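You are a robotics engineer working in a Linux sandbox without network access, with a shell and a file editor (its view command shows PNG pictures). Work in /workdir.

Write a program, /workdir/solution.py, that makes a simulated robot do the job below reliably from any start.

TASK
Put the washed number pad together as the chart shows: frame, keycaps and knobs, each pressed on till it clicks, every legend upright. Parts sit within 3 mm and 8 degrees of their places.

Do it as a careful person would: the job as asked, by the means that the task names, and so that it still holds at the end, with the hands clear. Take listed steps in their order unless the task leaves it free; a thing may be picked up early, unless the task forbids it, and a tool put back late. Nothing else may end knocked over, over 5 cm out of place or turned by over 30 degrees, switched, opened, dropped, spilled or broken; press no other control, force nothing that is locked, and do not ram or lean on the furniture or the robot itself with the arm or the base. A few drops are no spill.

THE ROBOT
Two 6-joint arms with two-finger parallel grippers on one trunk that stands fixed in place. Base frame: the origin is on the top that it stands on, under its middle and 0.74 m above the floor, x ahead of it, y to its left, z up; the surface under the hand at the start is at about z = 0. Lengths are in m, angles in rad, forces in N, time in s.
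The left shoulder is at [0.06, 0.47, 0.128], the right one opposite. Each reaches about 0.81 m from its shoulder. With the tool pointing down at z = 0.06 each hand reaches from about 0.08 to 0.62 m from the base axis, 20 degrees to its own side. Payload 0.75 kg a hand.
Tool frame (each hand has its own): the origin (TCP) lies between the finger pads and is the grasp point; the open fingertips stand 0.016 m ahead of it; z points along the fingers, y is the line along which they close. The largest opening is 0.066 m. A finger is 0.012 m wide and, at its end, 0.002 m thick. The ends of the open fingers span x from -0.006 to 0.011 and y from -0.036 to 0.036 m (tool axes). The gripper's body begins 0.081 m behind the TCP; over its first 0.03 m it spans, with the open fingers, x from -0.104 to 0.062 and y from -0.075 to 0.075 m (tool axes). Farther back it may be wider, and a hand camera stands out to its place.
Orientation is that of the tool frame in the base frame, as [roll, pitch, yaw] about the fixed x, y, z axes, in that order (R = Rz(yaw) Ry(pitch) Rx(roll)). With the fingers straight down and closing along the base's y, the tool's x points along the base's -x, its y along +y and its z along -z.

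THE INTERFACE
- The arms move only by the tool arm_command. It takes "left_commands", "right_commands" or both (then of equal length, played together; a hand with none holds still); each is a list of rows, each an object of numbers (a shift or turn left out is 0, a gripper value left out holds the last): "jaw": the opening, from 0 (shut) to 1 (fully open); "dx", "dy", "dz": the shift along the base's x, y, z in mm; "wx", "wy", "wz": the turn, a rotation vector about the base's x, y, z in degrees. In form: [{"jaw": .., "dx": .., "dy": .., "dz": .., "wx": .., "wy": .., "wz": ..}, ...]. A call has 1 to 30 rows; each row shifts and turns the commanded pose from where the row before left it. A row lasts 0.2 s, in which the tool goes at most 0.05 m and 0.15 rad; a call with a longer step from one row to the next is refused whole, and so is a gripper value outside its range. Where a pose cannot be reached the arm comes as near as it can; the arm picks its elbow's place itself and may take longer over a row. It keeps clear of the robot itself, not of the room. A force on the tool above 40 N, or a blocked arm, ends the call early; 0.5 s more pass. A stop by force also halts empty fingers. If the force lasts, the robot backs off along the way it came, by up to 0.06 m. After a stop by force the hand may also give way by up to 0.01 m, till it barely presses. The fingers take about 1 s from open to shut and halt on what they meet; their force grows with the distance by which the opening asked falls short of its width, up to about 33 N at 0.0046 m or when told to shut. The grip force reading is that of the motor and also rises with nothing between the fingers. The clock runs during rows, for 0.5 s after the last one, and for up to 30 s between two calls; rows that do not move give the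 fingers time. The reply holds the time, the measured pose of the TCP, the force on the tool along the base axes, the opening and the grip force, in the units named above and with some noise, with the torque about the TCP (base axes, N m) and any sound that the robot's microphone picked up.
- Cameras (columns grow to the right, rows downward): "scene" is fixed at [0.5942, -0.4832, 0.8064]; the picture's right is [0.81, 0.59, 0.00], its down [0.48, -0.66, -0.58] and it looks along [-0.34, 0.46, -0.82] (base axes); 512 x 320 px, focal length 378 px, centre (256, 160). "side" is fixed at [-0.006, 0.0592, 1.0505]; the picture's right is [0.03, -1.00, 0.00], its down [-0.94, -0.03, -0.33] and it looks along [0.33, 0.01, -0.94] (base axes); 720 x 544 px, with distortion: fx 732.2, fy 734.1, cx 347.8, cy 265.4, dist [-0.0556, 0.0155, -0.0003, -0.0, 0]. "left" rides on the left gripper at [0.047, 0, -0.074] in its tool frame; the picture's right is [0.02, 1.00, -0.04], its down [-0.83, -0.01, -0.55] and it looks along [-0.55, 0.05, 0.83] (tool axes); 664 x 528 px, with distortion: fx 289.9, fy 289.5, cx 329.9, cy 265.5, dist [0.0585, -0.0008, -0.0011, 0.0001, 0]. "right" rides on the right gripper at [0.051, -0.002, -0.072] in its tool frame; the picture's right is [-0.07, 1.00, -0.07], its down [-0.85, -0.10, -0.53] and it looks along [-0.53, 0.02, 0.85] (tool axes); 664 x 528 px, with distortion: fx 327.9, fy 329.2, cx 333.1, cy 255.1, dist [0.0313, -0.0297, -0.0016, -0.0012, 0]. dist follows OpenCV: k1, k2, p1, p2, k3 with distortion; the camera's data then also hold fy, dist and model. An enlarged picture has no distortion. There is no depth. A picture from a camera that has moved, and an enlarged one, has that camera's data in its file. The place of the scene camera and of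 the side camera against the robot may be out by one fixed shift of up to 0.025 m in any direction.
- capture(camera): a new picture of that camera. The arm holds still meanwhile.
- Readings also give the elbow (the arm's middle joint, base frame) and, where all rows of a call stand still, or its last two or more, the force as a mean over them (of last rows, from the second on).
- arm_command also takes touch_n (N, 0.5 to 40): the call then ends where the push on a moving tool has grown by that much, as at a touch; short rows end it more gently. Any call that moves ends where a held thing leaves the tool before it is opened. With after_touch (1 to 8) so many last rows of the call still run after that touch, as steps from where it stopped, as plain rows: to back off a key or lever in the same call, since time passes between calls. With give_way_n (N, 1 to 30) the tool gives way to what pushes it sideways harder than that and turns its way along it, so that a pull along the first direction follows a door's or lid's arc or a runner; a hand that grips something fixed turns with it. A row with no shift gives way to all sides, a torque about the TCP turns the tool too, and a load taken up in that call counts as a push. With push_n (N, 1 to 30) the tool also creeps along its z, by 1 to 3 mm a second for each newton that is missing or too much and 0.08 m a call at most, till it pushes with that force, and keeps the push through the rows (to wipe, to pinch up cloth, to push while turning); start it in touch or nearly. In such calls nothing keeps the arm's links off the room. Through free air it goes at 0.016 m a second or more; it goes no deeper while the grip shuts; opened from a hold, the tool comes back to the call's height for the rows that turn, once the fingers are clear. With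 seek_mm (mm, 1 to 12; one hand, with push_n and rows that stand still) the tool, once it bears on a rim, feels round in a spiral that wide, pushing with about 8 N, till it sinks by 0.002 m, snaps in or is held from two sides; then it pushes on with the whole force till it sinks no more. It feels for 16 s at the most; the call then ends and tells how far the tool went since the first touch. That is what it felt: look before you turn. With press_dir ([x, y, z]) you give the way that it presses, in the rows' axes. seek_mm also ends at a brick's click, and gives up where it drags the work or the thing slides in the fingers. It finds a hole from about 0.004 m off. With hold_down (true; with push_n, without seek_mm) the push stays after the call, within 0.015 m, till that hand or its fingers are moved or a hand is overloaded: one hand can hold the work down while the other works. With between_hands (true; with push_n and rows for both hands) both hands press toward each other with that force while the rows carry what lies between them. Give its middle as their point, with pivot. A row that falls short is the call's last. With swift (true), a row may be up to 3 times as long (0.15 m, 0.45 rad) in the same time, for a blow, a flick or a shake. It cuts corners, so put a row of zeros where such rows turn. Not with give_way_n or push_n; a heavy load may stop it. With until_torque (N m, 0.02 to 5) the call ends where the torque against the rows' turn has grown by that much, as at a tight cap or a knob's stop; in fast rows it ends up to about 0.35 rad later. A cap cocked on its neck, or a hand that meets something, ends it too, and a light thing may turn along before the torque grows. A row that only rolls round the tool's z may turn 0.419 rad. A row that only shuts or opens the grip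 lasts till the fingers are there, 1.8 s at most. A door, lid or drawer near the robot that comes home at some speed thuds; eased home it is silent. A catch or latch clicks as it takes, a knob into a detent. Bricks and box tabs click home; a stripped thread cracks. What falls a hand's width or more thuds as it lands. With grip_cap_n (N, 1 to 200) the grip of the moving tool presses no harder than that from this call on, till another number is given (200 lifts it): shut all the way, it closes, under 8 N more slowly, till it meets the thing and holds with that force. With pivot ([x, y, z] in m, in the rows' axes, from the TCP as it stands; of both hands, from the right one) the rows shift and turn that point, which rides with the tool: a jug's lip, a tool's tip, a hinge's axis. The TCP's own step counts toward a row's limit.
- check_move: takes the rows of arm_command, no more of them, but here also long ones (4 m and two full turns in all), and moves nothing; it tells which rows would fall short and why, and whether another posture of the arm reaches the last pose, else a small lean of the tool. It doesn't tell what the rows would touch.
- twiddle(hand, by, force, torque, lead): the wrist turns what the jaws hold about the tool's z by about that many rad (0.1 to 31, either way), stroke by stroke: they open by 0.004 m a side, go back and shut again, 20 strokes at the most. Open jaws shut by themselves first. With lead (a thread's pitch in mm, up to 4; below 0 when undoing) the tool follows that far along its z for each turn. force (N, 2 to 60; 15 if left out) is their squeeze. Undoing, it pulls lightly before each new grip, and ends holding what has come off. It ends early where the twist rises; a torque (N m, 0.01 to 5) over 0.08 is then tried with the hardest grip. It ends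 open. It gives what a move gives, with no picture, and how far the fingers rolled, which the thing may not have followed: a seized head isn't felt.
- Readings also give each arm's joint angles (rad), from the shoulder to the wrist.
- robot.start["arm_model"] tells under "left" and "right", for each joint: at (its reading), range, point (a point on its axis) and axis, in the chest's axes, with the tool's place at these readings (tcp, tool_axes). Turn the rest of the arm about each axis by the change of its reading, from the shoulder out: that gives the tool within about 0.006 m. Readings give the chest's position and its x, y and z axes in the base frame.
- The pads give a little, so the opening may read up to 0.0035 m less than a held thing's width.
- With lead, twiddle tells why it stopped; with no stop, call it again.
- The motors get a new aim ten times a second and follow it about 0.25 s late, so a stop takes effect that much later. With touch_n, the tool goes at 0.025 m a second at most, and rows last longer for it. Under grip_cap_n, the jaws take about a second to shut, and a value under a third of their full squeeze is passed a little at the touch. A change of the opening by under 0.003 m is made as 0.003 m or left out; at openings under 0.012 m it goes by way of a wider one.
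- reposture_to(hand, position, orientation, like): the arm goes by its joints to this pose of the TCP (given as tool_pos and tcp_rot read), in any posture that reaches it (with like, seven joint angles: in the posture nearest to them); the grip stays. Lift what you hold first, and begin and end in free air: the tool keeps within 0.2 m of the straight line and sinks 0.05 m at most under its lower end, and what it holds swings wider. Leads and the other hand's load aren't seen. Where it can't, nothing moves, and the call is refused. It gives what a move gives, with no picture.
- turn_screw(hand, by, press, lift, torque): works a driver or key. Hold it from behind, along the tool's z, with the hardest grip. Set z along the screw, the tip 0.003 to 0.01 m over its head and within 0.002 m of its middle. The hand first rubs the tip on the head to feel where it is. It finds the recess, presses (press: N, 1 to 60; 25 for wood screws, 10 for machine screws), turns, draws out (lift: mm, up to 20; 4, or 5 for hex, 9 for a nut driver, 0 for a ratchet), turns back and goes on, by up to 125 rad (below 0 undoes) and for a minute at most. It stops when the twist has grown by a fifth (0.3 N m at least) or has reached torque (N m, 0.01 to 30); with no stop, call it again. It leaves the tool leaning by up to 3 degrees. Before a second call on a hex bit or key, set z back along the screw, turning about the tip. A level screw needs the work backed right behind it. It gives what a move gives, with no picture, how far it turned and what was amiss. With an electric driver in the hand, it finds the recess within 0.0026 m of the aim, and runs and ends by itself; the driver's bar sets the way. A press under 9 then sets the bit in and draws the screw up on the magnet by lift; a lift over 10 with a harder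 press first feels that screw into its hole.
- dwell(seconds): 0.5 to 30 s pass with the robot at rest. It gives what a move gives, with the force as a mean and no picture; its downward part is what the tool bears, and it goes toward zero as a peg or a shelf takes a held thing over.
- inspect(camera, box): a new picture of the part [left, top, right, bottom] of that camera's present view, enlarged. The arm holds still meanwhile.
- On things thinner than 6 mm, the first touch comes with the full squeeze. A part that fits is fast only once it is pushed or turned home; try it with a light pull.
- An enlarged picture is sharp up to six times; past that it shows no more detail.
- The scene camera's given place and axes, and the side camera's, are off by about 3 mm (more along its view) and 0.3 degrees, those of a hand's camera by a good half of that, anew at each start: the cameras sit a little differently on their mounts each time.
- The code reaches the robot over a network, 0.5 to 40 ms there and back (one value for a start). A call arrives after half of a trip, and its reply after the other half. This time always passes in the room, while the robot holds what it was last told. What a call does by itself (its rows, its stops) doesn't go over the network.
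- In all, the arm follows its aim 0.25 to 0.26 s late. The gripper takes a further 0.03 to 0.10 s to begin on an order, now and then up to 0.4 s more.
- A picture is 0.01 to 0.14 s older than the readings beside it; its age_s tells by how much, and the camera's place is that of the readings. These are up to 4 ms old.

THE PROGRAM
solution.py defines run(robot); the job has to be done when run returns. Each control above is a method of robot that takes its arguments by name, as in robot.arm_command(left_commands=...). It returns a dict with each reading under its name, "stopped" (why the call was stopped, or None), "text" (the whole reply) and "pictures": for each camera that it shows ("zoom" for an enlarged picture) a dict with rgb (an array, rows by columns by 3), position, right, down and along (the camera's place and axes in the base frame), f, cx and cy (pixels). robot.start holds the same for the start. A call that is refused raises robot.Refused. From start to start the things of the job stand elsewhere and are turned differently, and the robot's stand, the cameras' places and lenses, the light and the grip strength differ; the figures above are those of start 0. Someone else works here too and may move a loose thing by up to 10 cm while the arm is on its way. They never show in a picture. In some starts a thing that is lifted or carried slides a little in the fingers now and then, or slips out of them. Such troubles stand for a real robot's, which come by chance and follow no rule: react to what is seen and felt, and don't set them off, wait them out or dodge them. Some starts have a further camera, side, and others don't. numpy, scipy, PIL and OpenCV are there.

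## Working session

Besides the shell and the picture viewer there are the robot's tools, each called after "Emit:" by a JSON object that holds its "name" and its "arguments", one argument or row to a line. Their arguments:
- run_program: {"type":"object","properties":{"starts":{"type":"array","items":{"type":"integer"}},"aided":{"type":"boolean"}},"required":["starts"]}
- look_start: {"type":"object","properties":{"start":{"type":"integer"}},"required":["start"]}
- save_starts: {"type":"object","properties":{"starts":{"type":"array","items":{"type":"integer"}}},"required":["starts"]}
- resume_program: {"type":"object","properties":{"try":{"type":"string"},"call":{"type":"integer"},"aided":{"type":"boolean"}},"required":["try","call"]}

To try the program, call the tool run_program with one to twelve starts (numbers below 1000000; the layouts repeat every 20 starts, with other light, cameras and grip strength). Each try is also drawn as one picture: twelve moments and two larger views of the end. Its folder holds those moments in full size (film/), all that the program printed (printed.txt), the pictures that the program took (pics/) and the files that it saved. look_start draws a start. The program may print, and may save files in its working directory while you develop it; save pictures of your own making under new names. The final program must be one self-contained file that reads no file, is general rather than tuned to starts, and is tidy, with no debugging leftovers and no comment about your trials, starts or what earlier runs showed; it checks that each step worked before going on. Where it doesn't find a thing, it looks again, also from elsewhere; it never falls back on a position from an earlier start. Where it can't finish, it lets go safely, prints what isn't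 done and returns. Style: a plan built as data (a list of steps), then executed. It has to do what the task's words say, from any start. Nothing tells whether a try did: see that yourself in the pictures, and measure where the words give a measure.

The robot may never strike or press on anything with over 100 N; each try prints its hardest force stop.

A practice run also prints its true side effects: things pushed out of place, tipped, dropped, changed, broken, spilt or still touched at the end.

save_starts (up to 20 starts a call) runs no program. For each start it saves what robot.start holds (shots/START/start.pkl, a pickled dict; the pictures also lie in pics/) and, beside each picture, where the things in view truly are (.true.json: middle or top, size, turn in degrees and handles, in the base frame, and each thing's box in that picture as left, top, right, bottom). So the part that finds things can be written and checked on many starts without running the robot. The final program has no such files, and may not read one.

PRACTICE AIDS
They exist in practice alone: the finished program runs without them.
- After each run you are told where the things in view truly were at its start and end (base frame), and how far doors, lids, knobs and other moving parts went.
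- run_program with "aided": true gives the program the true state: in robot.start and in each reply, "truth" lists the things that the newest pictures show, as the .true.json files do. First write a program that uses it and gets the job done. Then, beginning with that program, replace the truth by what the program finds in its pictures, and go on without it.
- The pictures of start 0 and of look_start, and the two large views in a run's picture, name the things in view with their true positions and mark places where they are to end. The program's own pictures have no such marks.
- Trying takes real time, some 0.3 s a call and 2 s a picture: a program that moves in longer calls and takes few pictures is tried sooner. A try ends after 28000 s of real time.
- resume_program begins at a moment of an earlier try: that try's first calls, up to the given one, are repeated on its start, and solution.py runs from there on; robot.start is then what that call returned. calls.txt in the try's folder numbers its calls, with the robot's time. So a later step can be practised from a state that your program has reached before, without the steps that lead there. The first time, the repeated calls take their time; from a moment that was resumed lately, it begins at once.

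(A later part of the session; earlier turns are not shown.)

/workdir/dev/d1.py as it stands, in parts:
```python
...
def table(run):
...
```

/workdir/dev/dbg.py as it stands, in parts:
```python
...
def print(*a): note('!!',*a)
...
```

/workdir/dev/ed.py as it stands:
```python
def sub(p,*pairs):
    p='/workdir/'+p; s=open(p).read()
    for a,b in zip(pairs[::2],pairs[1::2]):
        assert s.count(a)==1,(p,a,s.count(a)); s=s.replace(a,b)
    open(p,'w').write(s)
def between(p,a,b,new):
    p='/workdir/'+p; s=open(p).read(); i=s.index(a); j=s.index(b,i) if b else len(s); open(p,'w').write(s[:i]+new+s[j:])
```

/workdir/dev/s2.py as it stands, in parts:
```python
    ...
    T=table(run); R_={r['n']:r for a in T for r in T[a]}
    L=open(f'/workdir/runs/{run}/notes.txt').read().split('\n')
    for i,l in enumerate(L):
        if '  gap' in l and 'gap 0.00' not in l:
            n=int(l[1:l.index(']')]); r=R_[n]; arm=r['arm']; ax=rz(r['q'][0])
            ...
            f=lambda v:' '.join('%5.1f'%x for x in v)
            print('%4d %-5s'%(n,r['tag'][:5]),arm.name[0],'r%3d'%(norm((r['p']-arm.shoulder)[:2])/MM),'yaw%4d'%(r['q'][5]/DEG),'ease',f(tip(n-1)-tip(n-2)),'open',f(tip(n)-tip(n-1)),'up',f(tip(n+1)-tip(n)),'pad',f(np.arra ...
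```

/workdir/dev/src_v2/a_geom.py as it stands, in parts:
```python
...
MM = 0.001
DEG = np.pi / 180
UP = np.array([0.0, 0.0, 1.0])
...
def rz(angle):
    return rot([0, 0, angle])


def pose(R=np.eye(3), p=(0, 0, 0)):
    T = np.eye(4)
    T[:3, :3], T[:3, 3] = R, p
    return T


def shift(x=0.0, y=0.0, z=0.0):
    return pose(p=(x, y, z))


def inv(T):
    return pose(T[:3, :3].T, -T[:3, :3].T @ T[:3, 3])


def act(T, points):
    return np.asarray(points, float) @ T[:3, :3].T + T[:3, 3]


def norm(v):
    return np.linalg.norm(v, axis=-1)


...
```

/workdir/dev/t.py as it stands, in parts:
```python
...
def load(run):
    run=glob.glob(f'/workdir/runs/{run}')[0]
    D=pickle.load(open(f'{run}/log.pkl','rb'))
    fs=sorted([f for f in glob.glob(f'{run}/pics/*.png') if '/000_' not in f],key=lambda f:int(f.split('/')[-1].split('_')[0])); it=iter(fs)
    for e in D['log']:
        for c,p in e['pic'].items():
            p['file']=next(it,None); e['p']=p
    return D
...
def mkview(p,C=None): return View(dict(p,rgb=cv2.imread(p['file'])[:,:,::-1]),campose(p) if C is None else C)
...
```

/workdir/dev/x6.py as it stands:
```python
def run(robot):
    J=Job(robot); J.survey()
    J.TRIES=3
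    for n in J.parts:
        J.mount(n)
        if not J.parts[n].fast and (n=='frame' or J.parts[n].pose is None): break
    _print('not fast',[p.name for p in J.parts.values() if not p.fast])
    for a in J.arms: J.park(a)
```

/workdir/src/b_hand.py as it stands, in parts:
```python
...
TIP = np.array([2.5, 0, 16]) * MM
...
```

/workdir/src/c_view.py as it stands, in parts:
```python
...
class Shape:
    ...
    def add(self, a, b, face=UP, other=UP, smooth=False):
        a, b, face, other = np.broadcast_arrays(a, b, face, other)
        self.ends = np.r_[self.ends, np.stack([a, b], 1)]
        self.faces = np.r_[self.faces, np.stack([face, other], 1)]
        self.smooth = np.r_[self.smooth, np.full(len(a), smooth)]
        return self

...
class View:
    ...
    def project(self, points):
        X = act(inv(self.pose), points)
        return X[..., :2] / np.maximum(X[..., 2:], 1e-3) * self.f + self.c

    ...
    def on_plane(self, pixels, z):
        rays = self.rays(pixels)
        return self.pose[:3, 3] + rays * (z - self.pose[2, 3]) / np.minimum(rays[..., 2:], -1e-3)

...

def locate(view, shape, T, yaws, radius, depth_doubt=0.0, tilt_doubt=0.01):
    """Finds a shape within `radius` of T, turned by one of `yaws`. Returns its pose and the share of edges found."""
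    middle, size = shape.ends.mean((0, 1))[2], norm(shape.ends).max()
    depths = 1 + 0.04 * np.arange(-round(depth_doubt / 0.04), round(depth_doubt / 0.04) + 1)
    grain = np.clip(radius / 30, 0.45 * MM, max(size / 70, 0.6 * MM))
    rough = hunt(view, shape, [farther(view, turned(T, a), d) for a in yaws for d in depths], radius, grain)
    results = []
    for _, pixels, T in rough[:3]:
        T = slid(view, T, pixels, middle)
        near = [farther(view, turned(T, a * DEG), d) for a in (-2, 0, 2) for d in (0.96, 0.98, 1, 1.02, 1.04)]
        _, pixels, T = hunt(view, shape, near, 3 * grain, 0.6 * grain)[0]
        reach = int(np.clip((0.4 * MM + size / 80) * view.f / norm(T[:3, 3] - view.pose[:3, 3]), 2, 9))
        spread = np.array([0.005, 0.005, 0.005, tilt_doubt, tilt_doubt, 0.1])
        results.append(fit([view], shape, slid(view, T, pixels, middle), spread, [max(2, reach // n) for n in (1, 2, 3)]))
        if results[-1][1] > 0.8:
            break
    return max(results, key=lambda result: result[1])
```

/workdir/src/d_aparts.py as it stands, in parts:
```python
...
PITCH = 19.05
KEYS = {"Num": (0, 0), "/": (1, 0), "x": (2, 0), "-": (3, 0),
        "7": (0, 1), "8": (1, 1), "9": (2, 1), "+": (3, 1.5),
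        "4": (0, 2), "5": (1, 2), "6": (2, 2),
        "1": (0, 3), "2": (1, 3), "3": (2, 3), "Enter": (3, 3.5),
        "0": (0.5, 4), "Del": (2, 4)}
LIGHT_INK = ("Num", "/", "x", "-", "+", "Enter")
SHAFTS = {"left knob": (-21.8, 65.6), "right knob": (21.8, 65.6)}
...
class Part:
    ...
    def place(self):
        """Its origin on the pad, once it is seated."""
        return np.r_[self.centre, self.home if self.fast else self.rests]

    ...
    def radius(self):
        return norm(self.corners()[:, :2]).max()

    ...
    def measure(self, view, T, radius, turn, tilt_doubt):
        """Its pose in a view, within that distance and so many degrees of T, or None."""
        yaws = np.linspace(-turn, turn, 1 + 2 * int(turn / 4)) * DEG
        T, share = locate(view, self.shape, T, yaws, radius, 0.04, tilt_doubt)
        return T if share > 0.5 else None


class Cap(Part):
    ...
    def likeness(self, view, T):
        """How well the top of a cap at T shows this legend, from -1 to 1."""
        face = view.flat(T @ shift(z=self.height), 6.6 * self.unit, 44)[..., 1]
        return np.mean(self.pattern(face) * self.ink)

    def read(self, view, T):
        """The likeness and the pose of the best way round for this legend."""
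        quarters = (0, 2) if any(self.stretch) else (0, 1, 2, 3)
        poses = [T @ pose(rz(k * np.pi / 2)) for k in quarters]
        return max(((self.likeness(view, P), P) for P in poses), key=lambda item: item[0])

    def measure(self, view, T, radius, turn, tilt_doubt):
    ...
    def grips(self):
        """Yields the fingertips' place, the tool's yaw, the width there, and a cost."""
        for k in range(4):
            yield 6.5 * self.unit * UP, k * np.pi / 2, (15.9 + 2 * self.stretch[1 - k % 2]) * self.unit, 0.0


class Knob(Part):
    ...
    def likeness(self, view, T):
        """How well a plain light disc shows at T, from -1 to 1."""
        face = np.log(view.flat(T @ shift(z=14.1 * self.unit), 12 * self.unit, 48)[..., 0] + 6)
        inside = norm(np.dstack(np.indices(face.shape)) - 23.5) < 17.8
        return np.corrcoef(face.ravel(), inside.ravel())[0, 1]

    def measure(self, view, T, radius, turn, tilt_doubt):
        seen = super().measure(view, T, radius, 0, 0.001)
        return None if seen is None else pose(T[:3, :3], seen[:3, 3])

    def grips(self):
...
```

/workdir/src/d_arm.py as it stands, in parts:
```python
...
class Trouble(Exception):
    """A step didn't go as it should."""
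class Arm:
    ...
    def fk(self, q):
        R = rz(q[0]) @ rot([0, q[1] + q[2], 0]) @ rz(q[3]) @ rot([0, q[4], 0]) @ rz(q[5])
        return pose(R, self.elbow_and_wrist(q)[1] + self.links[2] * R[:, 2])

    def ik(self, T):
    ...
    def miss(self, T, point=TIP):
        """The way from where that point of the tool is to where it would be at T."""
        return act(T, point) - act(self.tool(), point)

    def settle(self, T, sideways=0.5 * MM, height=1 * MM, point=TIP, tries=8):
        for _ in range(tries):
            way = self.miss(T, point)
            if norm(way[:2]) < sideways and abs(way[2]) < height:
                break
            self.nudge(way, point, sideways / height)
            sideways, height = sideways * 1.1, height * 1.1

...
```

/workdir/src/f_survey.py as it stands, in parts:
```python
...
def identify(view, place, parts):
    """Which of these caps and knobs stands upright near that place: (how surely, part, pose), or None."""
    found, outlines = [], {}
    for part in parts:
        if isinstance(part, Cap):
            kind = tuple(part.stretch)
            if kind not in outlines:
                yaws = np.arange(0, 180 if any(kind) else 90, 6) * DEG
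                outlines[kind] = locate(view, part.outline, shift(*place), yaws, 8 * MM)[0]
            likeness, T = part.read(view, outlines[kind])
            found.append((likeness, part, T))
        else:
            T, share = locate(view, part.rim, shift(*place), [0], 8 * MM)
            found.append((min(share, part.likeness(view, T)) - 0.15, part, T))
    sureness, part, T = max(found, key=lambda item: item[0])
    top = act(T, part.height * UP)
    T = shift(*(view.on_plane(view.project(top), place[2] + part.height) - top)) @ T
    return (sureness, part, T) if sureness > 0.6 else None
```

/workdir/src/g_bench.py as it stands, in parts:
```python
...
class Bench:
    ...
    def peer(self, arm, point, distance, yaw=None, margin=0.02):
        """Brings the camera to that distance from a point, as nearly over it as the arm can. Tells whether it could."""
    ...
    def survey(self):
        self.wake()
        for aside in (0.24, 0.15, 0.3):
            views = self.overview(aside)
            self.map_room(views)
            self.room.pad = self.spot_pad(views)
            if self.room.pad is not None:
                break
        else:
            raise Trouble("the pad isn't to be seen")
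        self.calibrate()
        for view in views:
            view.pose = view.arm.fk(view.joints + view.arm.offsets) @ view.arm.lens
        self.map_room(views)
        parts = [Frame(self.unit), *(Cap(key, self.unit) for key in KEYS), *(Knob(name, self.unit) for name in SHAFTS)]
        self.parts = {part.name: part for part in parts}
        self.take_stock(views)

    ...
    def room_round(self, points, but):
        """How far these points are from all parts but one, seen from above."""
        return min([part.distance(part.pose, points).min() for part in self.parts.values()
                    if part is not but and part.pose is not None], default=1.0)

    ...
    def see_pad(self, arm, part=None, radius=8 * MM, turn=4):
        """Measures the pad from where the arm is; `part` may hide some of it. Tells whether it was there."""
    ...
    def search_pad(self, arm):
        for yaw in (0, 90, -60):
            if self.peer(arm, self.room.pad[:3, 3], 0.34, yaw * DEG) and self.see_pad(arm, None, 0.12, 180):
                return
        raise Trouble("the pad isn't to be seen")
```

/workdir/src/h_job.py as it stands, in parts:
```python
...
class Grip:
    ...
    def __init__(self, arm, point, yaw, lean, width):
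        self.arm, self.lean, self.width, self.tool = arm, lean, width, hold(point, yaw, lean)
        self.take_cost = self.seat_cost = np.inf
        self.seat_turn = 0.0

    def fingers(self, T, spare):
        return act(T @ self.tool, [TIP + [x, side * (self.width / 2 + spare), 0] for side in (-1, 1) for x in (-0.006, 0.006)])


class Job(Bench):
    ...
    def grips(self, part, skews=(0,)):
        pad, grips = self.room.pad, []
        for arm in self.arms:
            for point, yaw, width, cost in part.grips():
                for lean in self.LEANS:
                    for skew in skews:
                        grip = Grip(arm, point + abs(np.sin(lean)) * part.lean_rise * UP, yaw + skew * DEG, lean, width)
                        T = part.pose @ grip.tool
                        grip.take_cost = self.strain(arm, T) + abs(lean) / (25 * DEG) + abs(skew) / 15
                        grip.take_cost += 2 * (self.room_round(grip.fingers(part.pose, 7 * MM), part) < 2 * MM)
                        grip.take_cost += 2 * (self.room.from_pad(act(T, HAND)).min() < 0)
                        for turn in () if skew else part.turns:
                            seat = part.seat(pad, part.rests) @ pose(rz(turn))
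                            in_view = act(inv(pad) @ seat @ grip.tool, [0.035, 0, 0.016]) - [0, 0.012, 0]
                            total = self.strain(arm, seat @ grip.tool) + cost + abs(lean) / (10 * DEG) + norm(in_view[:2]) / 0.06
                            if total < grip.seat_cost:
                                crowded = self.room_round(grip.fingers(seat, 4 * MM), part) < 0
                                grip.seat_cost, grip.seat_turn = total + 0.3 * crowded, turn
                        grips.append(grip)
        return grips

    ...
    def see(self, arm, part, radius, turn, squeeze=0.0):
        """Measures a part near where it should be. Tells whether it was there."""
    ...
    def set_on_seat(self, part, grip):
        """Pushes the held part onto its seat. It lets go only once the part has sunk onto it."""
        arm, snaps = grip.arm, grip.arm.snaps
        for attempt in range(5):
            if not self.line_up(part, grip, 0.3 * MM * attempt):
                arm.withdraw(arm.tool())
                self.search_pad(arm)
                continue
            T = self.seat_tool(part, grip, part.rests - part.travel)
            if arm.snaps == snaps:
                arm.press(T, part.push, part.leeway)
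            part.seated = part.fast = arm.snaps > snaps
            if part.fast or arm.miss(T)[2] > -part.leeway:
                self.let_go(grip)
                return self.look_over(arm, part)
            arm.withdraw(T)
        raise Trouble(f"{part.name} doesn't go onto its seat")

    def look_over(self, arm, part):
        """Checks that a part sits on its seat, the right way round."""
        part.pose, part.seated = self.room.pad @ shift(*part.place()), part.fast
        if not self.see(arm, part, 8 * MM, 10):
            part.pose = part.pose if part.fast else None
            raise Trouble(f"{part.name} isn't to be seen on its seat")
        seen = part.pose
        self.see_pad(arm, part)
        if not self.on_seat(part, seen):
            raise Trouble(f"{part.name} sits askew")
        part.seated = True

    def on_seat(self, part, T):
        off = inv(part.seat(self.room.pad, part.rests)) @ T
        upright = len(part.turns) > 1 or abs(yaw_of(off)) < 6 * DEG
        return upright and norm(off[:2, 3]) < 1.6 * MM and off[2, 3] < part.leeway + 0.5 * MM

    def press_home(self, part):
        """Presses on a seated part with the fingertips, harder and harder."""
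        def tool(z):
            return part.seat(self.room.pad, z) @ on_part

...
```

```bash
cd /workdir/dev && python3 d1.py 015_start17 right 240 256; python3 d1.py 015_start10 right 490 536;  python3 d1.py 015_start10 left 1030 1041
```

```text
 241 27 [53 46] dq [  7.75  16.34 -34.18   0.10  17.95] lag [  0.20  -0.28  -0.79  -0.03   0.07  -0.20] Fz -3 z 68
 244  6 [54 48] dq [  0.10   1.32   1.91  -0.24  -3.31] lag [  0.09  -0.29   0.10   0.11  -0.21  -0.55] Fz 4 z 46
 247  5 [54 49] dq [  0.02   0.08   0.74   0.01  -0.89] lag [ -0.17  -0.43   0.27   0.09  -0.19  -0.58] Fz 5 z 41
 248  5 [54 49] dq [ -0.04   0.05   0.00   0.07   0.09] lag [ -0.18  -0.39  -0.44   0.02   0.34  -0.48] Fz 1 z 41
 249  5 [54 49] dq [ -0.01   0.39   0.30  -0.05  -0.52] lag [ -0.17  -0.46   0.46  -0.12  -0.29   0.25] Fz 13 z 36
 250  5 [54 49] dq [ -0.02  -0.03   0.06   0.02  -0.08] lag [ -0.02   0.10   0.69  -0.01  -0.26  -0.04] Fz 15 z 36
 251  5 [54 50] dq [  0.07  -0.01   0.22  -0.12  -0.25] lag [ -0.10   0.72   0.77   0.15   0.02   0.06] Fz 15 z 35
 252  2 [54 50] dq [ -0.01   0.01  -0.01  -0.00  -0.01] lag [ -0.00  -1.47  -0.14  -0.01   0.15  -0.19] Fz 4 z 35
 253  4 [54 50] dq [  0.11  -0.09   0.12  -0.10  -0.13] lag [ -0.12  -1.39  -0.26   0.09   0.29   0.07] Fz 3 z 35
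 254  6 [54 49] dq [ -0.00  -0.08  -0.59  -0.06   1.56] lag [ -0.25  -3.16  -1.47   0.33   1.11   0.32] Fz -11 z 39
 255  7 [53 45] dq [ -0.15  -1.46  -3.63   0.40   4.25] lag [ -0.17  -3.01  -0.50   0.07  -0.01   0.43] Fz -5 z 71
 491 21 [45 58] dq [  2.97  18.34 -35.07   0.46  17.37] lag [  0.17  -0.66  -0.16  -0.01  -0.30   0.08] Fz -2 z 73
 494  6 [46 61] dq [ -0.29   0.42   2.40  -0.14  -3.81] lag [ -0.06  -0.49   0.48   0.19  -0.65  -0.42] Fz 5 z 57
 497  5 [46 62] dq [  0.19   0.00   1.71  -0.07  -1.74] lag [  0.19  -0.46   0.33   0.24  -0.50  -0.19] Fz 4 z 48
 498  5 [46 62] dq [ -0.13   0.54  -0.24   0.32   0.01] lag [ -0.05  -0.14  -0.75   0.07   0.11  -0.09] Fz 1 z 45
 499  5 [46 62] dq [ -0.03   0.02   0.22   0.05  -0.35] lag [  0.11   0.26   0.15  -0.09  -0.00   0.13] Fz 12 z 43
 500  5 [46 62] dq [  0.04  -0.03   0.06  -0.11  -0.07] lag [  0.08   0.86   0.36   0.00   0.12   0.06] Fz 19 z 43
 501  5 [46 63] dq [  0.03  -0.02   0.23  -0.11  -0.26] lag [  0.06   1.45   0.40   0.10   0.43  -0.05] Fz 20 z 42
 502  2 [46 63] dq [  0.02  -0.11   0.18  -0.06  -0.22] lag [  0.03  -1.53  -0.19   0.14  -0.14  -0.33] Fz 4 z 42
 503  4 [46 63] dq [  0.31   0.09  -0.14  -0.32   0.30] lag [ -0.28  -1.62  -0.05   0.46  -0.45  -0.80] Fz 4 z 42
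 504  6 [46 62] dq [ -0.19  -0.21  -0.73   0.61   1.62] lag [ -0.20  -3.54  -0.78  -0.06   0.10   0.14] Fz -14 z 48
 505  7 [44 60] dq [ -0.41  -2.27  -2.12  -0.41   2.77] lag [  0.08  -2.67  -0.51   0.04  -0.00   0.04] Fz -6 z 78
 509 24 [50 55] dq [  9.75   6.11  -4.64  -0.10   0.19] lag [  0.12  -0.41  -0.08  -0.03  -0.30   0.02] Fz 3 z 47
 511  6 [51 55] dq [ -0.45   1.45   0.33   0.08  -1.88] lag [  0.01  -0.46  -0.31  -0.14  -0.17   0.06] Fz 3 z 32
 512  5 [52 56] dq [  0.29   0.80   0.36  -0.24  -1.49] lag [ -0.03  -0.34   0.02  -0.01  -0.30   0.09] Fz 5 z 23
 513  5 [52 56] dq [ -0.21   0.09   0.66  -0.00  -0.75] lag [ -0.20  -0.51   0.06  -0.00  -0.18  -0.20] Fz 4 z 19
 514  5 [52 56] dq [  0.13   0.09  -0.14  -0.01   0.22] lag [  0.10  -0.90  -0.08   0.00   0.20   0.20] Fz 2 z 19
 515  4 [52 56] dq [ -0.04  -0.04   0.09   0.06   0.44] lag [  0.14  -0.86  -0.18  -0.06  -0.24   0.27] Fz -0 z 19
 516  6 [52 56] dq [  0.03  -0.80  -0.75   0.08   1.80] lag [  0.07  -2.81  -0.54  -0.10   0.16   0.28] Fz -8 z 30
 517  6 [51 54] dq [  0.03  -1.00  -1.95   0.00   2.42] lag [  0.03  -2.94  -0.42  -0.10   0.05   0.14] Fz -7 z 49
 519 31 [41 63] dq [ -9.64  -9.09   9.33   0.48  -0.39] lag [ -0.17  -2.59   0.40  -0.02  -0.64  -0.48] Fz 0 z 82
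 520  6 [41 65] dq [ -1.14  -0.32   2.35   0.08  -2.20] lag [ -0.07  -2.61   0.51  -0.01  -0.50  -0.34] Fz 1 z 73
 523  6 [43 67] dq [  0.41   1.46   2.03  -0.42  -3.47] lag [  0.05  -0.42   0.28   0.01  -0.16  -0.01] Fz 5 z 51
 526  5 [43 67] dq [ -0.18   0.66  -0.47  -0.12   0.34] lag [ -0.08  -0.37  -0.71   0.13   0.25  -0.31] Fz 0 z 48
 527  5 [43 68] dq [  0.06  -0.41   1.27   0.02  -1.48] lag [ -0.12  -2.33   0.13   0.41  -0.45  -0.05] Fz -1 z 45
 528  5 [43 68] dq [ -0.08  -0.01   0.29   0.21  -0.44] lag [  0.06   0.31   0.09   0.09   0.02  -0.03] Fz 5 z 44
 529  5 [43 69] dq [  0.00   0.01   0.02  -0.00  -0.03] lag [  0.07   0.81   0.44   0.10  -0.02  -0.03] Fz 15 z 43
 530  5 [43 69] dq [ -0.01  -0.01   0.04  -0.00  -0.03] lag [  0.08   1.39   0.65   0.06   0.08  -0.01] Fz 17 z 43
 531  5 [43 69] dq [ -0.03   0.11   0.04   0.06  -0.12] lag [  0.07   1.82   0.92   0.12   0.21  -0.04] Fz 23 z 42
 532  2 [43 68] dq [ -0.04   0.05  -0.20   0.09   0.24] lag [  0.11  -1.50  -0.14   0.08  -0.16   0.03] Fz -3 z 43
 533  4 [43 68] dq [  0.00  -0.06   0.04  -0.09  -0.08] lag [  0.10  -1.45  -0.18   0.17  -0.08  -0.12] Fz 2 z 43
 534  6 [43 68] dq [ -0.04  -0.35  -0.51   0.20   1.97] lag [  0.11  -3.17  -1.35   0.23   0.47   0.14] Fz -15 z 48
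 535  7 [41 65] dq [  0.09  -2.07  -2.83  -0.09   3.21] lag [  0.04  -2.61  -0.70  -0.14   0.04   0.28] Fz -7 z 80
1030  5 [59 39] dq [  0.02   0.00  -0.00  -0.10   0.05] lag [ -0.23  -1.07  -0.38  -0.26   0.63  -0.20] Fz -1 z 44
1031  5 [59 39] dq [ -0.16  -0.04   0.58   0.45  -0.57] lag [ -0.13  -0.18  -0.06  -0.10   0.39   0.27] Fz 4 z 42
1032  5 [59 39] dq [ -0.01   0.16  -0.23   0.05   0.18] lag [  0.03   0.17   0.41  -0.29   0.27   0.06] Fz 5 z 41
1033  5 [59 39] dq [  0.04  -0.09   0.23  -0.10  -0.22] lag [ -0.02   0.81   0.64  -0.18   0.33   0.00] Fz 16 z 41
1034  2 [59 39] dq [ -0.03   0.00   0.02  -0.00  -0.02] lag [ -0.04  -1.87   0.04  -0.13   0.38  -0.03] Fz 3 z 41
1035  4 [59 39] dq [  0.07  -0.02  -0.05  -0.21   0.04] lag [ -0.11  -1.85   0.09   0.08   0.34  -0.02] Fz 3 z 41
1036  6 [59 38] dq [ -0.12   0.03  -0.77   0.20   2.11] lag [ -0.14  -3.58  -1.25   0.00   0.70  -0.67] Fz -13 z 45
1037  7 [59 35] dq [  0.10  -0.07  -3.35   0.08   3.12] lag [ -0.23  -4.22  -1.26  -0.08   0.51  -0.04] Fz -16 z 63
1041  5 [63 23] dq [  1.59   3.58 -11.71  -4.22  10.46] lag [  0.24  -1.21  -1.01  -0.33   0.33   0.14] Fz -12 z 90
```

```bash
cd /workdir/dev && cat > s3.py <<'E'
from d1 import *
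import re
for run in sys.argv[1:]:
    T=table(run); R_={r['n']:r for a in T for r in T[a]}; D=load(run); E={e['n']:e for e in D['log']}
    L=open(f'/workdir/runs/{run}/notes.txt').read().split('\n')
    done=[]
    for i,l in enumerate(L):
        if '  gap' in l and 'gap 0.00' not in l:
            n=int(l[1:l.index(']')]); r=R_[n]; arm=r['arm']; ax=rz(r['q'][0]); key=r['tag']
            if key not in KEYS: continue
            k=max(m for m in range(n) if m in E and E[m].get('fits'))
            if n-k>22 or not E[k-1].get('fits'): continue
            cap=E[k-1]['fits'][-1][1]; G=inv(cap)@E[k-1]['tool']; tipc=act(G,TIP)/MM; axis=int(abs(G[1,1])>.7)
            c=np.array(KEYS[key]); nb=set()
            for o in done:
                if o==key: continue
                d=np.array(KEYS[o])-c; ext=1+np.array(KEYS[o])%1+c%1
                if abs(abs(d[axis])-ext[axis])<.01 and abs(d[1-axis])<ext[1-axis]: nb.add(int(np.sign(d[axis])))
            done.append(key)
            tip=lambda k:act(arm.fk(R_[k]['q']),TIP)@ax/MM
            pr=[m for m in L[i-2:i] if 'pressed' in m]
            print('%4d %-5s'%(n,key),'axis','xy'[axis],'nb',len(nb),'tip',tipc.round(1),'roll %.1f'%(G[2,1]/DEG),'up %.1f'%(tip(n+1)-tip(n))[2],'Fz %.0f'%R_[n+1]['F'][2],pr[0].split('F')[0].split('pressed')[1])
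E
python3 s3.py 015_start10 015_start17
```

```text
 212 Num   axis y nb 0 tip [ 0.1 -0.2  3.8] roll -0.2 up 20.0 Fz -5  [0.1 0.3 -0.2] 
 242 /     axis x nb 1 tip [-0.2  0.1  5.2] roll 0.0 up 13.7 Fz -7  [-0.0 -0.3 -0.2] 
 270 x     axis y nb 0 tip [ 1.5 -0.1  4.8] roll 0.3 up 11.1 Fz -7  [-0.4 0.1 -2.1] 
 300 -     axis y nb 0 tip [1.2 0.2 3.6] roll 0.1 up 15.2 Fz -8  [-0.4 -0.1 -1.5] 
 324 7     axis y nb 1 tip [0.1 0.  6.2] roll -0.2 up 12.7 Fz -7  [-0.1 0.1 -1.0] 
 349 8     axis x nb 1 tip [-0.3  0.6  6.3] roll -0.3 up 14.9 Fz -7  [0.2 -0.3 -0.4] 
 377 9     axis y nb 1 tip [-0.2  0.2  5.8] roll -0.1 up 16.5 Fz -8  [-0.9 0.1 -1.0] 
 477 +     axis y nb 1 tip [0.1 0.4 5.5] roll -0.0 up 15.7 Fz -7  [-0.3 -0.2 -0.5] 
 503 4     axis y nb 1 tip [-0.3 -0.3  5.3] roll -0.1 up 5.4 Fz -14  [-0.1 -0.2 -0.6] 
 533 5     axis x nb 1 tip [ 0.2 -0.1  5.3] roll -0.1 up 5.5 Fz -15  [-0.3 0.2 -0.2] 
 562 6     axis x nb 2 tip [-0.5  0.7  9.5] roll -0.0 up 10.1 Fz -7  [0.9 -1.6 -3.0] 
 592 1     axis y nb 1 tip [ 0.  -0.3  5.9] roll -0.3 up 13.3 Fz -7  [-0.4 -0.2 -0.7] 
 625 2     axis y nb 1 tip [0.5 0.4 7.7] roll 0.1 up 12.0 Fz -8  [-1.1 0.2 -2.4] 
 674 3     axis x nb 1 tip [-0.6  1.1  5.8] roll 0.2 up 12.7 Fz -6  [0.1 0.0 0.2] 
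 704 Enter axis x nb 1 tip [ 0.3 -0.9  5.6] roll -0.2 up 14.1 Fz -8  [0.1 -0.2 -0.8] 
 868 0     axis x nb 0 tip [0.  2.4 8.9] roll -0.0 up 13.3 Fz -8  [-1.0 -1.3 -0.6] 
1035 Del   axis x nb 2 tip [-0.1 -0.8  4.1] roll -0.5 up 3.9 Fz -13  [-0.5 -0.7 1.4] 
 196 Num   axis x nb 0 tip [ 0.3 -0.2  5.9] roll 0.2 up 16.5 Fz 2  [0.1 -0.3 -1.2] 
 226 /     axis y nb 0 tip [-0.8 -0.2  4.3] roll -0.1 up 11.3 Fz -7  [-0.4 -0.4 -1.6] 
 253 x     axis x nb 1 tip [-0.3  0.7  5.1] roll -0.1 up 3.9 Fz -11  [-0.0 0.2 -1.4] 
 286 -     axis y nb 0 tip [-1.7 -0.5  9.2] roll -0.0 up 13.5 Fz -6  [-0.2 1.1 -4.3] 
 319 7     axis x nb 0 tip [0.1 1.1 8.6] roll 0.1 up 13.4 Fz -8  [0.9 -1.3 -2.6] 
 348 8     axis y nb 1 tip [-0.4 -0.   5.1] roll 0.2 up 10.5 Fz -7  [-0.8 -0.0 -0.9] 
 380 9     axis y nb 1 tip [0.4 0.  5.7] roll 0.0 up 9.6 Fz -8  [0.3 -0.4 -0.9] 
 414 +     axis y nb 1 tip [-0.  -0.2  6. ] roll 0.1 up 18.4 Fz -8  [-0.3 0.1 -0.8] 
 441 4     axis y nb 1 tip [-0.7 -0.2  5.9] roll -0.2 up 12.9 Fz -8  [-0.3 -0.1 -1.1] 
 468 5     axis x nb 1 tip [ 0.  -0.4  6.4] roll -0.0 up 12.0 Fz -7  [-0.1 0.1 -0.9] 
 513 6     axis x nb 2 tip [ 0.  -0.3  5.3] roll -0.5 up 10.7 Fz -2  [-0.2 -0.4 0.1] 
 561 1     axis y nb 1 tip [-0.6  0.1  5.6] roll -0.0 up 15.4 Fz -7  [0.6 0.2 -0.2] 
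 602 2     axis x nb 1 tip [-0.2  1.3  5. ] roll 0.0 up 8.4 Fz -7  [0.4 0.6 -1.1] 
 631 3     axis y nb 1 tip [-0.3 -0.1  5.7] roll -0.1 up 9.1 Fz -8  [-0.1 0.1 2.1] 
 663 Enter axis x nb 1 tip [0.1 0.3 6.2] roll -0.4 up 8.5 Fz -8  [0.0 -0.0 -1.1] 
 693 0     axis y nb 1 tip [-0.5 -0.   6.1] roll 0.2 up 10.1 Fz -7  [0.7 0.3 0.9] 
 726 Del   axis x nb 2 tip [ 0.1 -0.4  5.3] roll 0.1 up 13.5 Fz -8  [-0.1 0.1 -0.1] 
```

```bash
cd /workdir/dev && cat > s4.py <<'E'
from d1 import *
import re
for run in sys.argv[1:]:
    T=table(run); R_={r['n']:r for a in T for r in T[a]}; D=load(run); E={e['n']:e for e in D['log']}
    L=open(f'/workdir/runs/{run}/notes.txt').read().split('\n'); tab=[e['table'] for e in D['log'] if 'table' in e][0]
    for i,l in enumerate(L):
        if 'gap 0.00' in l:
            n=int(l[1:l.index(']')]); r=R_[n]; arm=r['arm']; key=r['tag']
            if key not in KEYS: continue
            k=max(m for m in range(n) if m in E and E[m].get('fits')); j=min(m for m in E if m>n and E[m].get('fits'))
            off=arm.ik(E[k]['tool'])-E[k]['q']; cap=E[k]['fits'][-1][1]
            tip=lambda m:act(inv(cap)@arm.fk(R_[m]['q']+off),TIP)/MM
            got=act(inv(E[j]['fits'][-1][1])@E[j]['tool'],TIP)/MM
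            print('%4d %-5s'%(n,key),arm.name[0],'r%3d'%(norm((r['p']-arm.shoulder)[:2])/MM),'capz %5.1f'%((cap[2,3]-tab)/MM),'before',tip(n-1).round(1),'closed',tip(n).round(1),'inhand',got.round(1))
E
python3 s4.py 015_start10 015_start17
```

```text
 176 Num   r r183 capz  -0.1 before [0.3 0.9 5.7] closed [0.2 1.  5.7] inhand [ 0.4 -0.2  4.1]
 223 /     r r284 capz   0.4 before [0.1 0.3 6.6] closed [0.2 0.6 5.4] inhand [-0.2  0.1  5.2]
 254 x     l r317 capz   0.4 before [ 0.2 -0.3  6.5] closed [ 0.2 -0.5  6.2] inhand [ 0.7 -0.2  5.7]
 284 -     r r363 capz  -0.5 before [ 0.5 -0.9  5.8] closed [ 1.9 -0.7  4.9] inhand [1.1 0.2 3.6]
 310 7     r r183 capz  -0.1 before [ 0.2 -0.1  6.9] closed [ 0.2 -0.2  6.5] inhand [ 0.  -0.3  6. ]
 334 8     r r402 capz   0.8 before [0.3 0.6 6.9] closed [0.2 0.4 6.9] inhand [-0.2  0.8  6. ]
 360 9     r r376 capz   0.5 before [-0.   0.2  6.4] closed [-0.7  0.5  6.2] inhand [-0.2  0.2  5.8]
 434 +     l r176 capz   0.8 before [ 0.3 -0.1  6.6] closed [ 0.2 -0.6  6.4] inhand [ 0.3 -1.2 36.9]
 456 +     r r465 capz   0.1 before [-0.   0.5  6.3] closed [0.8 1.1 6.2] inhand [0.4 0.3 5.2]
 487 4     r r400 capz   0.8 before [-0.5  0.2  6.9] closed [-0.8  0.7  5.6] inhand [-0.2 -0.2  5.4]
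 515 5     r r525 capz   0.8 before [0.2 0.2 5.7] closed [-1.2 -1.3  5.6] inhand [ 0.2 -0.1  5.3]
 545 6     l r210 capz   0.4 before [-0.2  0.3  7.6] closed [-0.7  0.2  7. ] inhand [ 0.3 -0.9  5.4]
 577 1     r r341 capz   0.2 before [0.6 0.5 6.6] closed [0.4 0.6 7. ] inhand [ 0.1 -0.3  5.9]
 607 2     l r450 capz  -0.4 before [-0.3  0.1  5.6] closed [0.1 0.9 7.5] inhand [-0.1  0.2  6.4]
 639 3     l r280 capz   0.9 before [0.1 0.5 6.2] closed [-0.1  0.7  6.2] inhand [-0.5  1.3  5.9]
 686 Enter r r248 capz   0.3 before [ 0.1 -0.5  6.4] closed [ 0.1 -0.3  6. ] inhand [ 0.3 -0.9  5.7]
 823 0     l r132 capz   2.4 before [-0.2 -0.2  8.3] closed [0.1 0.2 8.3] inhand [-8.7  1.2 35.5]
 842 0     l r190 capz   0.7 before [-0.4 -0.6  5.9] closed [-0.5 -0.7  5.8] inhand [-0.1 -0.   5.3]
 949 Del   r r129 capz   0.8 before [ 0.4 -0.7  9.2] closed [ 0.9 -0.6  8.8] inhand [-8.1  1.9 35.3]
 970 Del   l r475 capz   0.2 before [ 0.  -0.7  6.5] closed [ 0.6 -0.9  4.4] inhand [-0.1 -0.8  4. ]
 178 Num   l r358 capz  -0.5 before [-0.3 -0.   6.1] closed [-0.2  0.1  6.9] inhand [ 0.3 -0.3  6. ]
 209 /     r r221 capz  -1.2 before [-0.2 -0.1  6. ] closed [-0.5 -0.1  4.7] inhand [-0.7 -0.1  4.6]
 237 x     r r444 capz  -1.1 before [-0.2 -0.1  6.2] closed [-0.2  0.4  6. ] inhand [-0.2  0.6  5.4]
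 269 -     l r515 capz  -0.9 before [ 0.5 -0.5  7. ] closed [ 0.1 -0.5  7.1] inhand [ 0.  -0.2  6.8]
 301 7     r r452 capz   0.2 before [-0.1  1.   6.8] closed [ 0.  -0.1  6.6] inhand [ 0.  -0.4  6.1]
 330 8     r r205 capz  -1.1 before [-0.1  0.6  6.6] closed [-0.2  0.7  6.4] inhand [-0.4  0.   5.2]
 364 9     l r541 capz  -0.5 before [0.2 0.6 7. ] closed [0.1 1.  6.7] inhand [0.3 0.  5.6]
 394 +     r r423 capz  -0.7 before [-0.5 -0.   6.5] closed [-0.5 -0.   6.5] inhand [0.  0.1 5.9]
 424 4     r r488 capz   0.2 before [-0.1  0.3  6.7] closed [0.  0.3 6.7] inhand [-0.6 -0.1  6.2]
 453 5     r r188 capz  -0.8 before [0.2 0.3 6.8] closed [0.2 0.3 6.9] inhand [ 0.  -0.4  6.4]
 482 6     l r433 capz   0.4 before [-0.1  0.2  6.6] closed [-0.3  0.5  6.6] inhand [ 0.1 -0.4  5.2]
 524 1     l r264 capz  -0.8 before [ 0.2 -0.2  7.1] closed [0.8 1.  7.2] inhand [0.  0.  6.6]
 587 2     r r337 capz  -0.7 before [0.1 0.1 6.2] closed [0.7 1.2 5.9] inhand [-0.2  1.4  5.3]
 615 3     l r345 capz   0.7 before [-0.2 -0.2  6.2] closed [-0.3  0.1  5.7] inhand [-0.2  0.2  5.7]
 645 Enter r r418 capz  -0.1 before [0.3 0.2 6.2] closed [0.9 0.1 6.4] inhand [0.1 0.4 6.6]
 676 0     r r608 capz   0.7 before [ 0.2 -0.1  6.6] closed [ 0.  -0.1  6.9] inhand [-0.4 -0.1  6.2]
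 705 Del   r r372 capz  -0.1 before [-0.5  0.2  6.9] closed [ 0.1 -0.1  6.4] inhand [ 0.1 -0.5  5. ]
```

```bash
cd /workdir/dev && python3 - <<'E'
from ed import *
sub('src/d_aparts.py','''        seen = super().measure(view, T, radius, 0, 0.001)
        return None if seen is None else pose(T[:3, :3], seen[:3, 3])
''','''        """Its wall mirrors the room; where that doesn't show, it is found by its top and taken to be as high as T."""
        seen, share = locate(view, self.shape, T, [0], radius, 0.04, 0.001)
        if share < 0.6:
            seen = at_height(view, locate(view, self.rim, T, [0], radius, 0, 0.001)[0], T[2, 3], self.height)
        return pose(T[:3, :3], seen[:3, 3]) if self.likeness(view, seen) > 0.55 else None
''','''KEYS = {"Num": (0, 0), "/": (1, 0), "x": (2, 0), "-": (3, 0),
        "7": (0, 1), "8": (1, 1), "9": (2, 1), "+": (3, 1.5),
        "4": (0, 2), "5": (1, 2), "6": (2, 2),
        "1": (0, 3), "2": (1, 3), "3": (2, 3), "Enter": (3, 3.5),
        "0": (0.5, 4), "Del": (2, 4)}
''','''# Column and row of each key, in an order in which no cap has to go between two others.
KEYS = {"Num": (0, 0), "/": (1, 0), "x": (2, 0),
        "7": (0, 1), "8": (1, 1), "9": (2, 1),
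        "4": (0, 2), "5": (1, 2), "6": (2, 2),
        "1": (0, 3), "2": (1, 3), "3": (2, 3),
        "0": (0.5, 4), "Del": (2, 4),
        "-": (3, 0), "+": (3, 1.5), "Enter": (3, 3.5)}
''',"yield 6.5 * self.unit * UP, k * np.pi / 2","yield 6.9 * self.unit * UP, k * np.pi / 2")
sub('src/c_view.py','''def locate(''','''def at_height(view, T, z, height):
    """The pose moved to that z along the line of sight to its point at that height."""
    top = act(T, height * UP)
    return shift(*(view.on_plane(view.project(top), top[2] + z - T[2, 3]) - top)) @ T


def locate(''')
sub('src/f_survey.py','''    top = act(T, part.height * UP)
    T = shift(*(view.on_plane(view.project(top), place[2] + part.height) - top)) @ T
    return (sureness, part, T) if sureness > 0.6 else None
''','''    return (sureness, part, at_height(view, T, place[2], part.height)) if sureness > 0.6 else None
''')
E
cat > k1.py <<'E'
from t import *
import re
for run in sys.argv[1:]:
    D=load(run); u=[e['unit'] for e in D['log'] if 'unit' in e][0]; K=Knob('left knob',u)
    for e in D['log']:
        if e.get('fits') and 'knob' in str(e['tag']) and len(e['fits'][-1][0]['ends']) in (96,32):
            v=mkview(e['p'],e['pose']); v.clear=np.frombuffer(zlib.decompress(e['clear']),np.uint8).reshape(v.clear.shape)
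            T=max(e['fits'],key=lambda f:f[2])[1]
            a,sa=locate(v,K.shape,T,[0],.008,.04,.001); b,sb=locate(v,K.rim,T,[0],.008,0.04,.001)
            print(run,e['n'],(a[:3,3]/MM).round(1),'%.2f %.2f'%(sa,K.likeness(v,a)),((b-a)[:3,3]/MM).round(1),'%.2f %.2f'%(sb,K.likeness(v,b)))
E
python3 k1.py 015_start17; grep -l "knob" ../runs/01[0-3]*/notes.txt
```

```text
015_start17 733 [ 358.  -451.3   -6.9] 0.69 0.90 [-0.5 -0.8 -2. ] 0.87 0.91
015_start17 802 [ 358.2 -453.7   -5.8] 0.59 0.87 [-0.3  1.3 -3.2] 0.81 0.91
015_start17 814 [297.6 -54.4  41.3] 0.73 0.65 [-0.6 -0.7 -1.4] 0.70 0.66
015_start17 817 [300.5 -50.8  33.9] 0.77 0.67 [-1.1 -0.7 -1.9] 0.74 0.69
015_start17 826 [298.7 -51.2  23. ] 0.71 0.92 [-0.4 -0.3 -1.1] 0.78 0.93
015_start17 840 [299.1 -51.2  22.1] 0.61 0.93 [-0.8 -0.5 -2.1] 0.78 0.94
015_start17 844 [ 250.6 -215.6   -7.8] 0.44 0.92 [-0.2  0.8 -1.7] 0.78 0.94
015_start17 854 [299.8  -9.4  47.9] 0.75 0.58 [ 0.3 -0.4  0.8] 0.72 0.56
015_start17 857 [302.2  -9.5  33.5] 0.63 0.57 [ 0.2 -0.2  0.5] 0.74 0.57
015_start17 867 [301.8 -10.4  22.1] 0.57 0.80 [-0.7  0.4 -1.6] 0.72 0.82
../runs/012_start2/notes.txt
../runs/012_start4/notes.txt
../runs/013_start16/notes.txt
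```

```bash
cd /workdir/dev && python3 - <<'E'
from ed import *
sub('src/d_aparts.py','''        if share < 0.6:
            seen = at_height(view, locate(view, self.rim, T, [0], radius, 0, 0.001)[0], T[2, 3], self.height)
        return pose(T[:3, :3], seen[:3, 3]) if self.likeness(view, seen) > 0.55 else None
''','''        if share < 0.62:
            seen = at_height(view, locate(view, self.rim, T, [0], radius, 0, 0.001)[0], T[2, 3], self.height)
        return pose(T[:3, :3], seen[:3, 3]) if share + 2 * self.likeness(view, seen) > 1.45 else None
''')
sub('src/h_job.py','''                                crowded = self.room_round(grip.fingers(seat, 4 * MM), part) < 0
                                grip.seat_cost, grip.seat_turn = total + 0.3 * crowded, turn
''','''                                sides = sum(self.room_round(tip, part) < 0 for tip in grip.fingers(seat, 4 * MM).reshape(2, 2, 3))
                                grip.seat_cost, grip.seat_turn, grip.crowded = total + 0.6 * sides ** 2, turn, sides > 0
''',"        self.seat_turn = 0.0\n","        self.seat_turn, self.crowded = 0.0, False\n",
'''            if part.fast or arm.miss(T)[2] > -part.leeway:
''','''            if part.fast or arm.miss(T)[2] > -part.leeway:
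                if grip.crowded:  # a finger would jam beside the next cap if it opened with the key down
                    arm.settle(shift(z=0.7 * part.travel) @ arm.tool(), 1.2 * MM, 1 * MM, tries=3)
''')
between('src/h_job.py','    def look_over(','    def on_seat','''    def look_over(self, arm, part):
        """Checks that a part sits on its seat, the right way round."""
        if not (self.sits(arm, part) or self.look_again(arm, part)):
            part.pose, part.seated, part.fast = None, False, False
            raise Trouble(f"{part.name} isn't on its seat")

    def look_again(self, arm, part):
        self.search_pad(arm)
        return any(self.peer(arm, act(self.room.pad, part.place()), 0.1 + 1.5 * part.radius(), yaw * DEG)
                   and self.sits(arm, part) for yaw in (0, 120))

    def sits(self, arm, part):
        part.pose = self.room.pad @ shift(*part.place())
        if not self.see_pad(arm, part, 12 * MM):
            return False
        part.pose = self.room.pad @ shift(*part.place())
        part.seated = self.see(arm, part, 6 * MM, 10) and self.on_seat(part, part.pose)
        return part.seated

''')
sub('dev/x6.py','J.TRIES=3','J.TRIES=4')
sub('src/g_bench.py','''        for aside in (0.24, 0.15, 0.3):
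            self.take_stock''','''        for aside in (0.24, 0.15):
            self.take_stock''')
E
cd ..; cat >> dev/x6.py <<'E'
_search=Job.search
def search(s,p):
    try: _search(s,p)
    except Trouble:
        p.failures=99; raise
Job.search=search
E
bash mk.sh dev/x6.py
```

```text
(no output)
```

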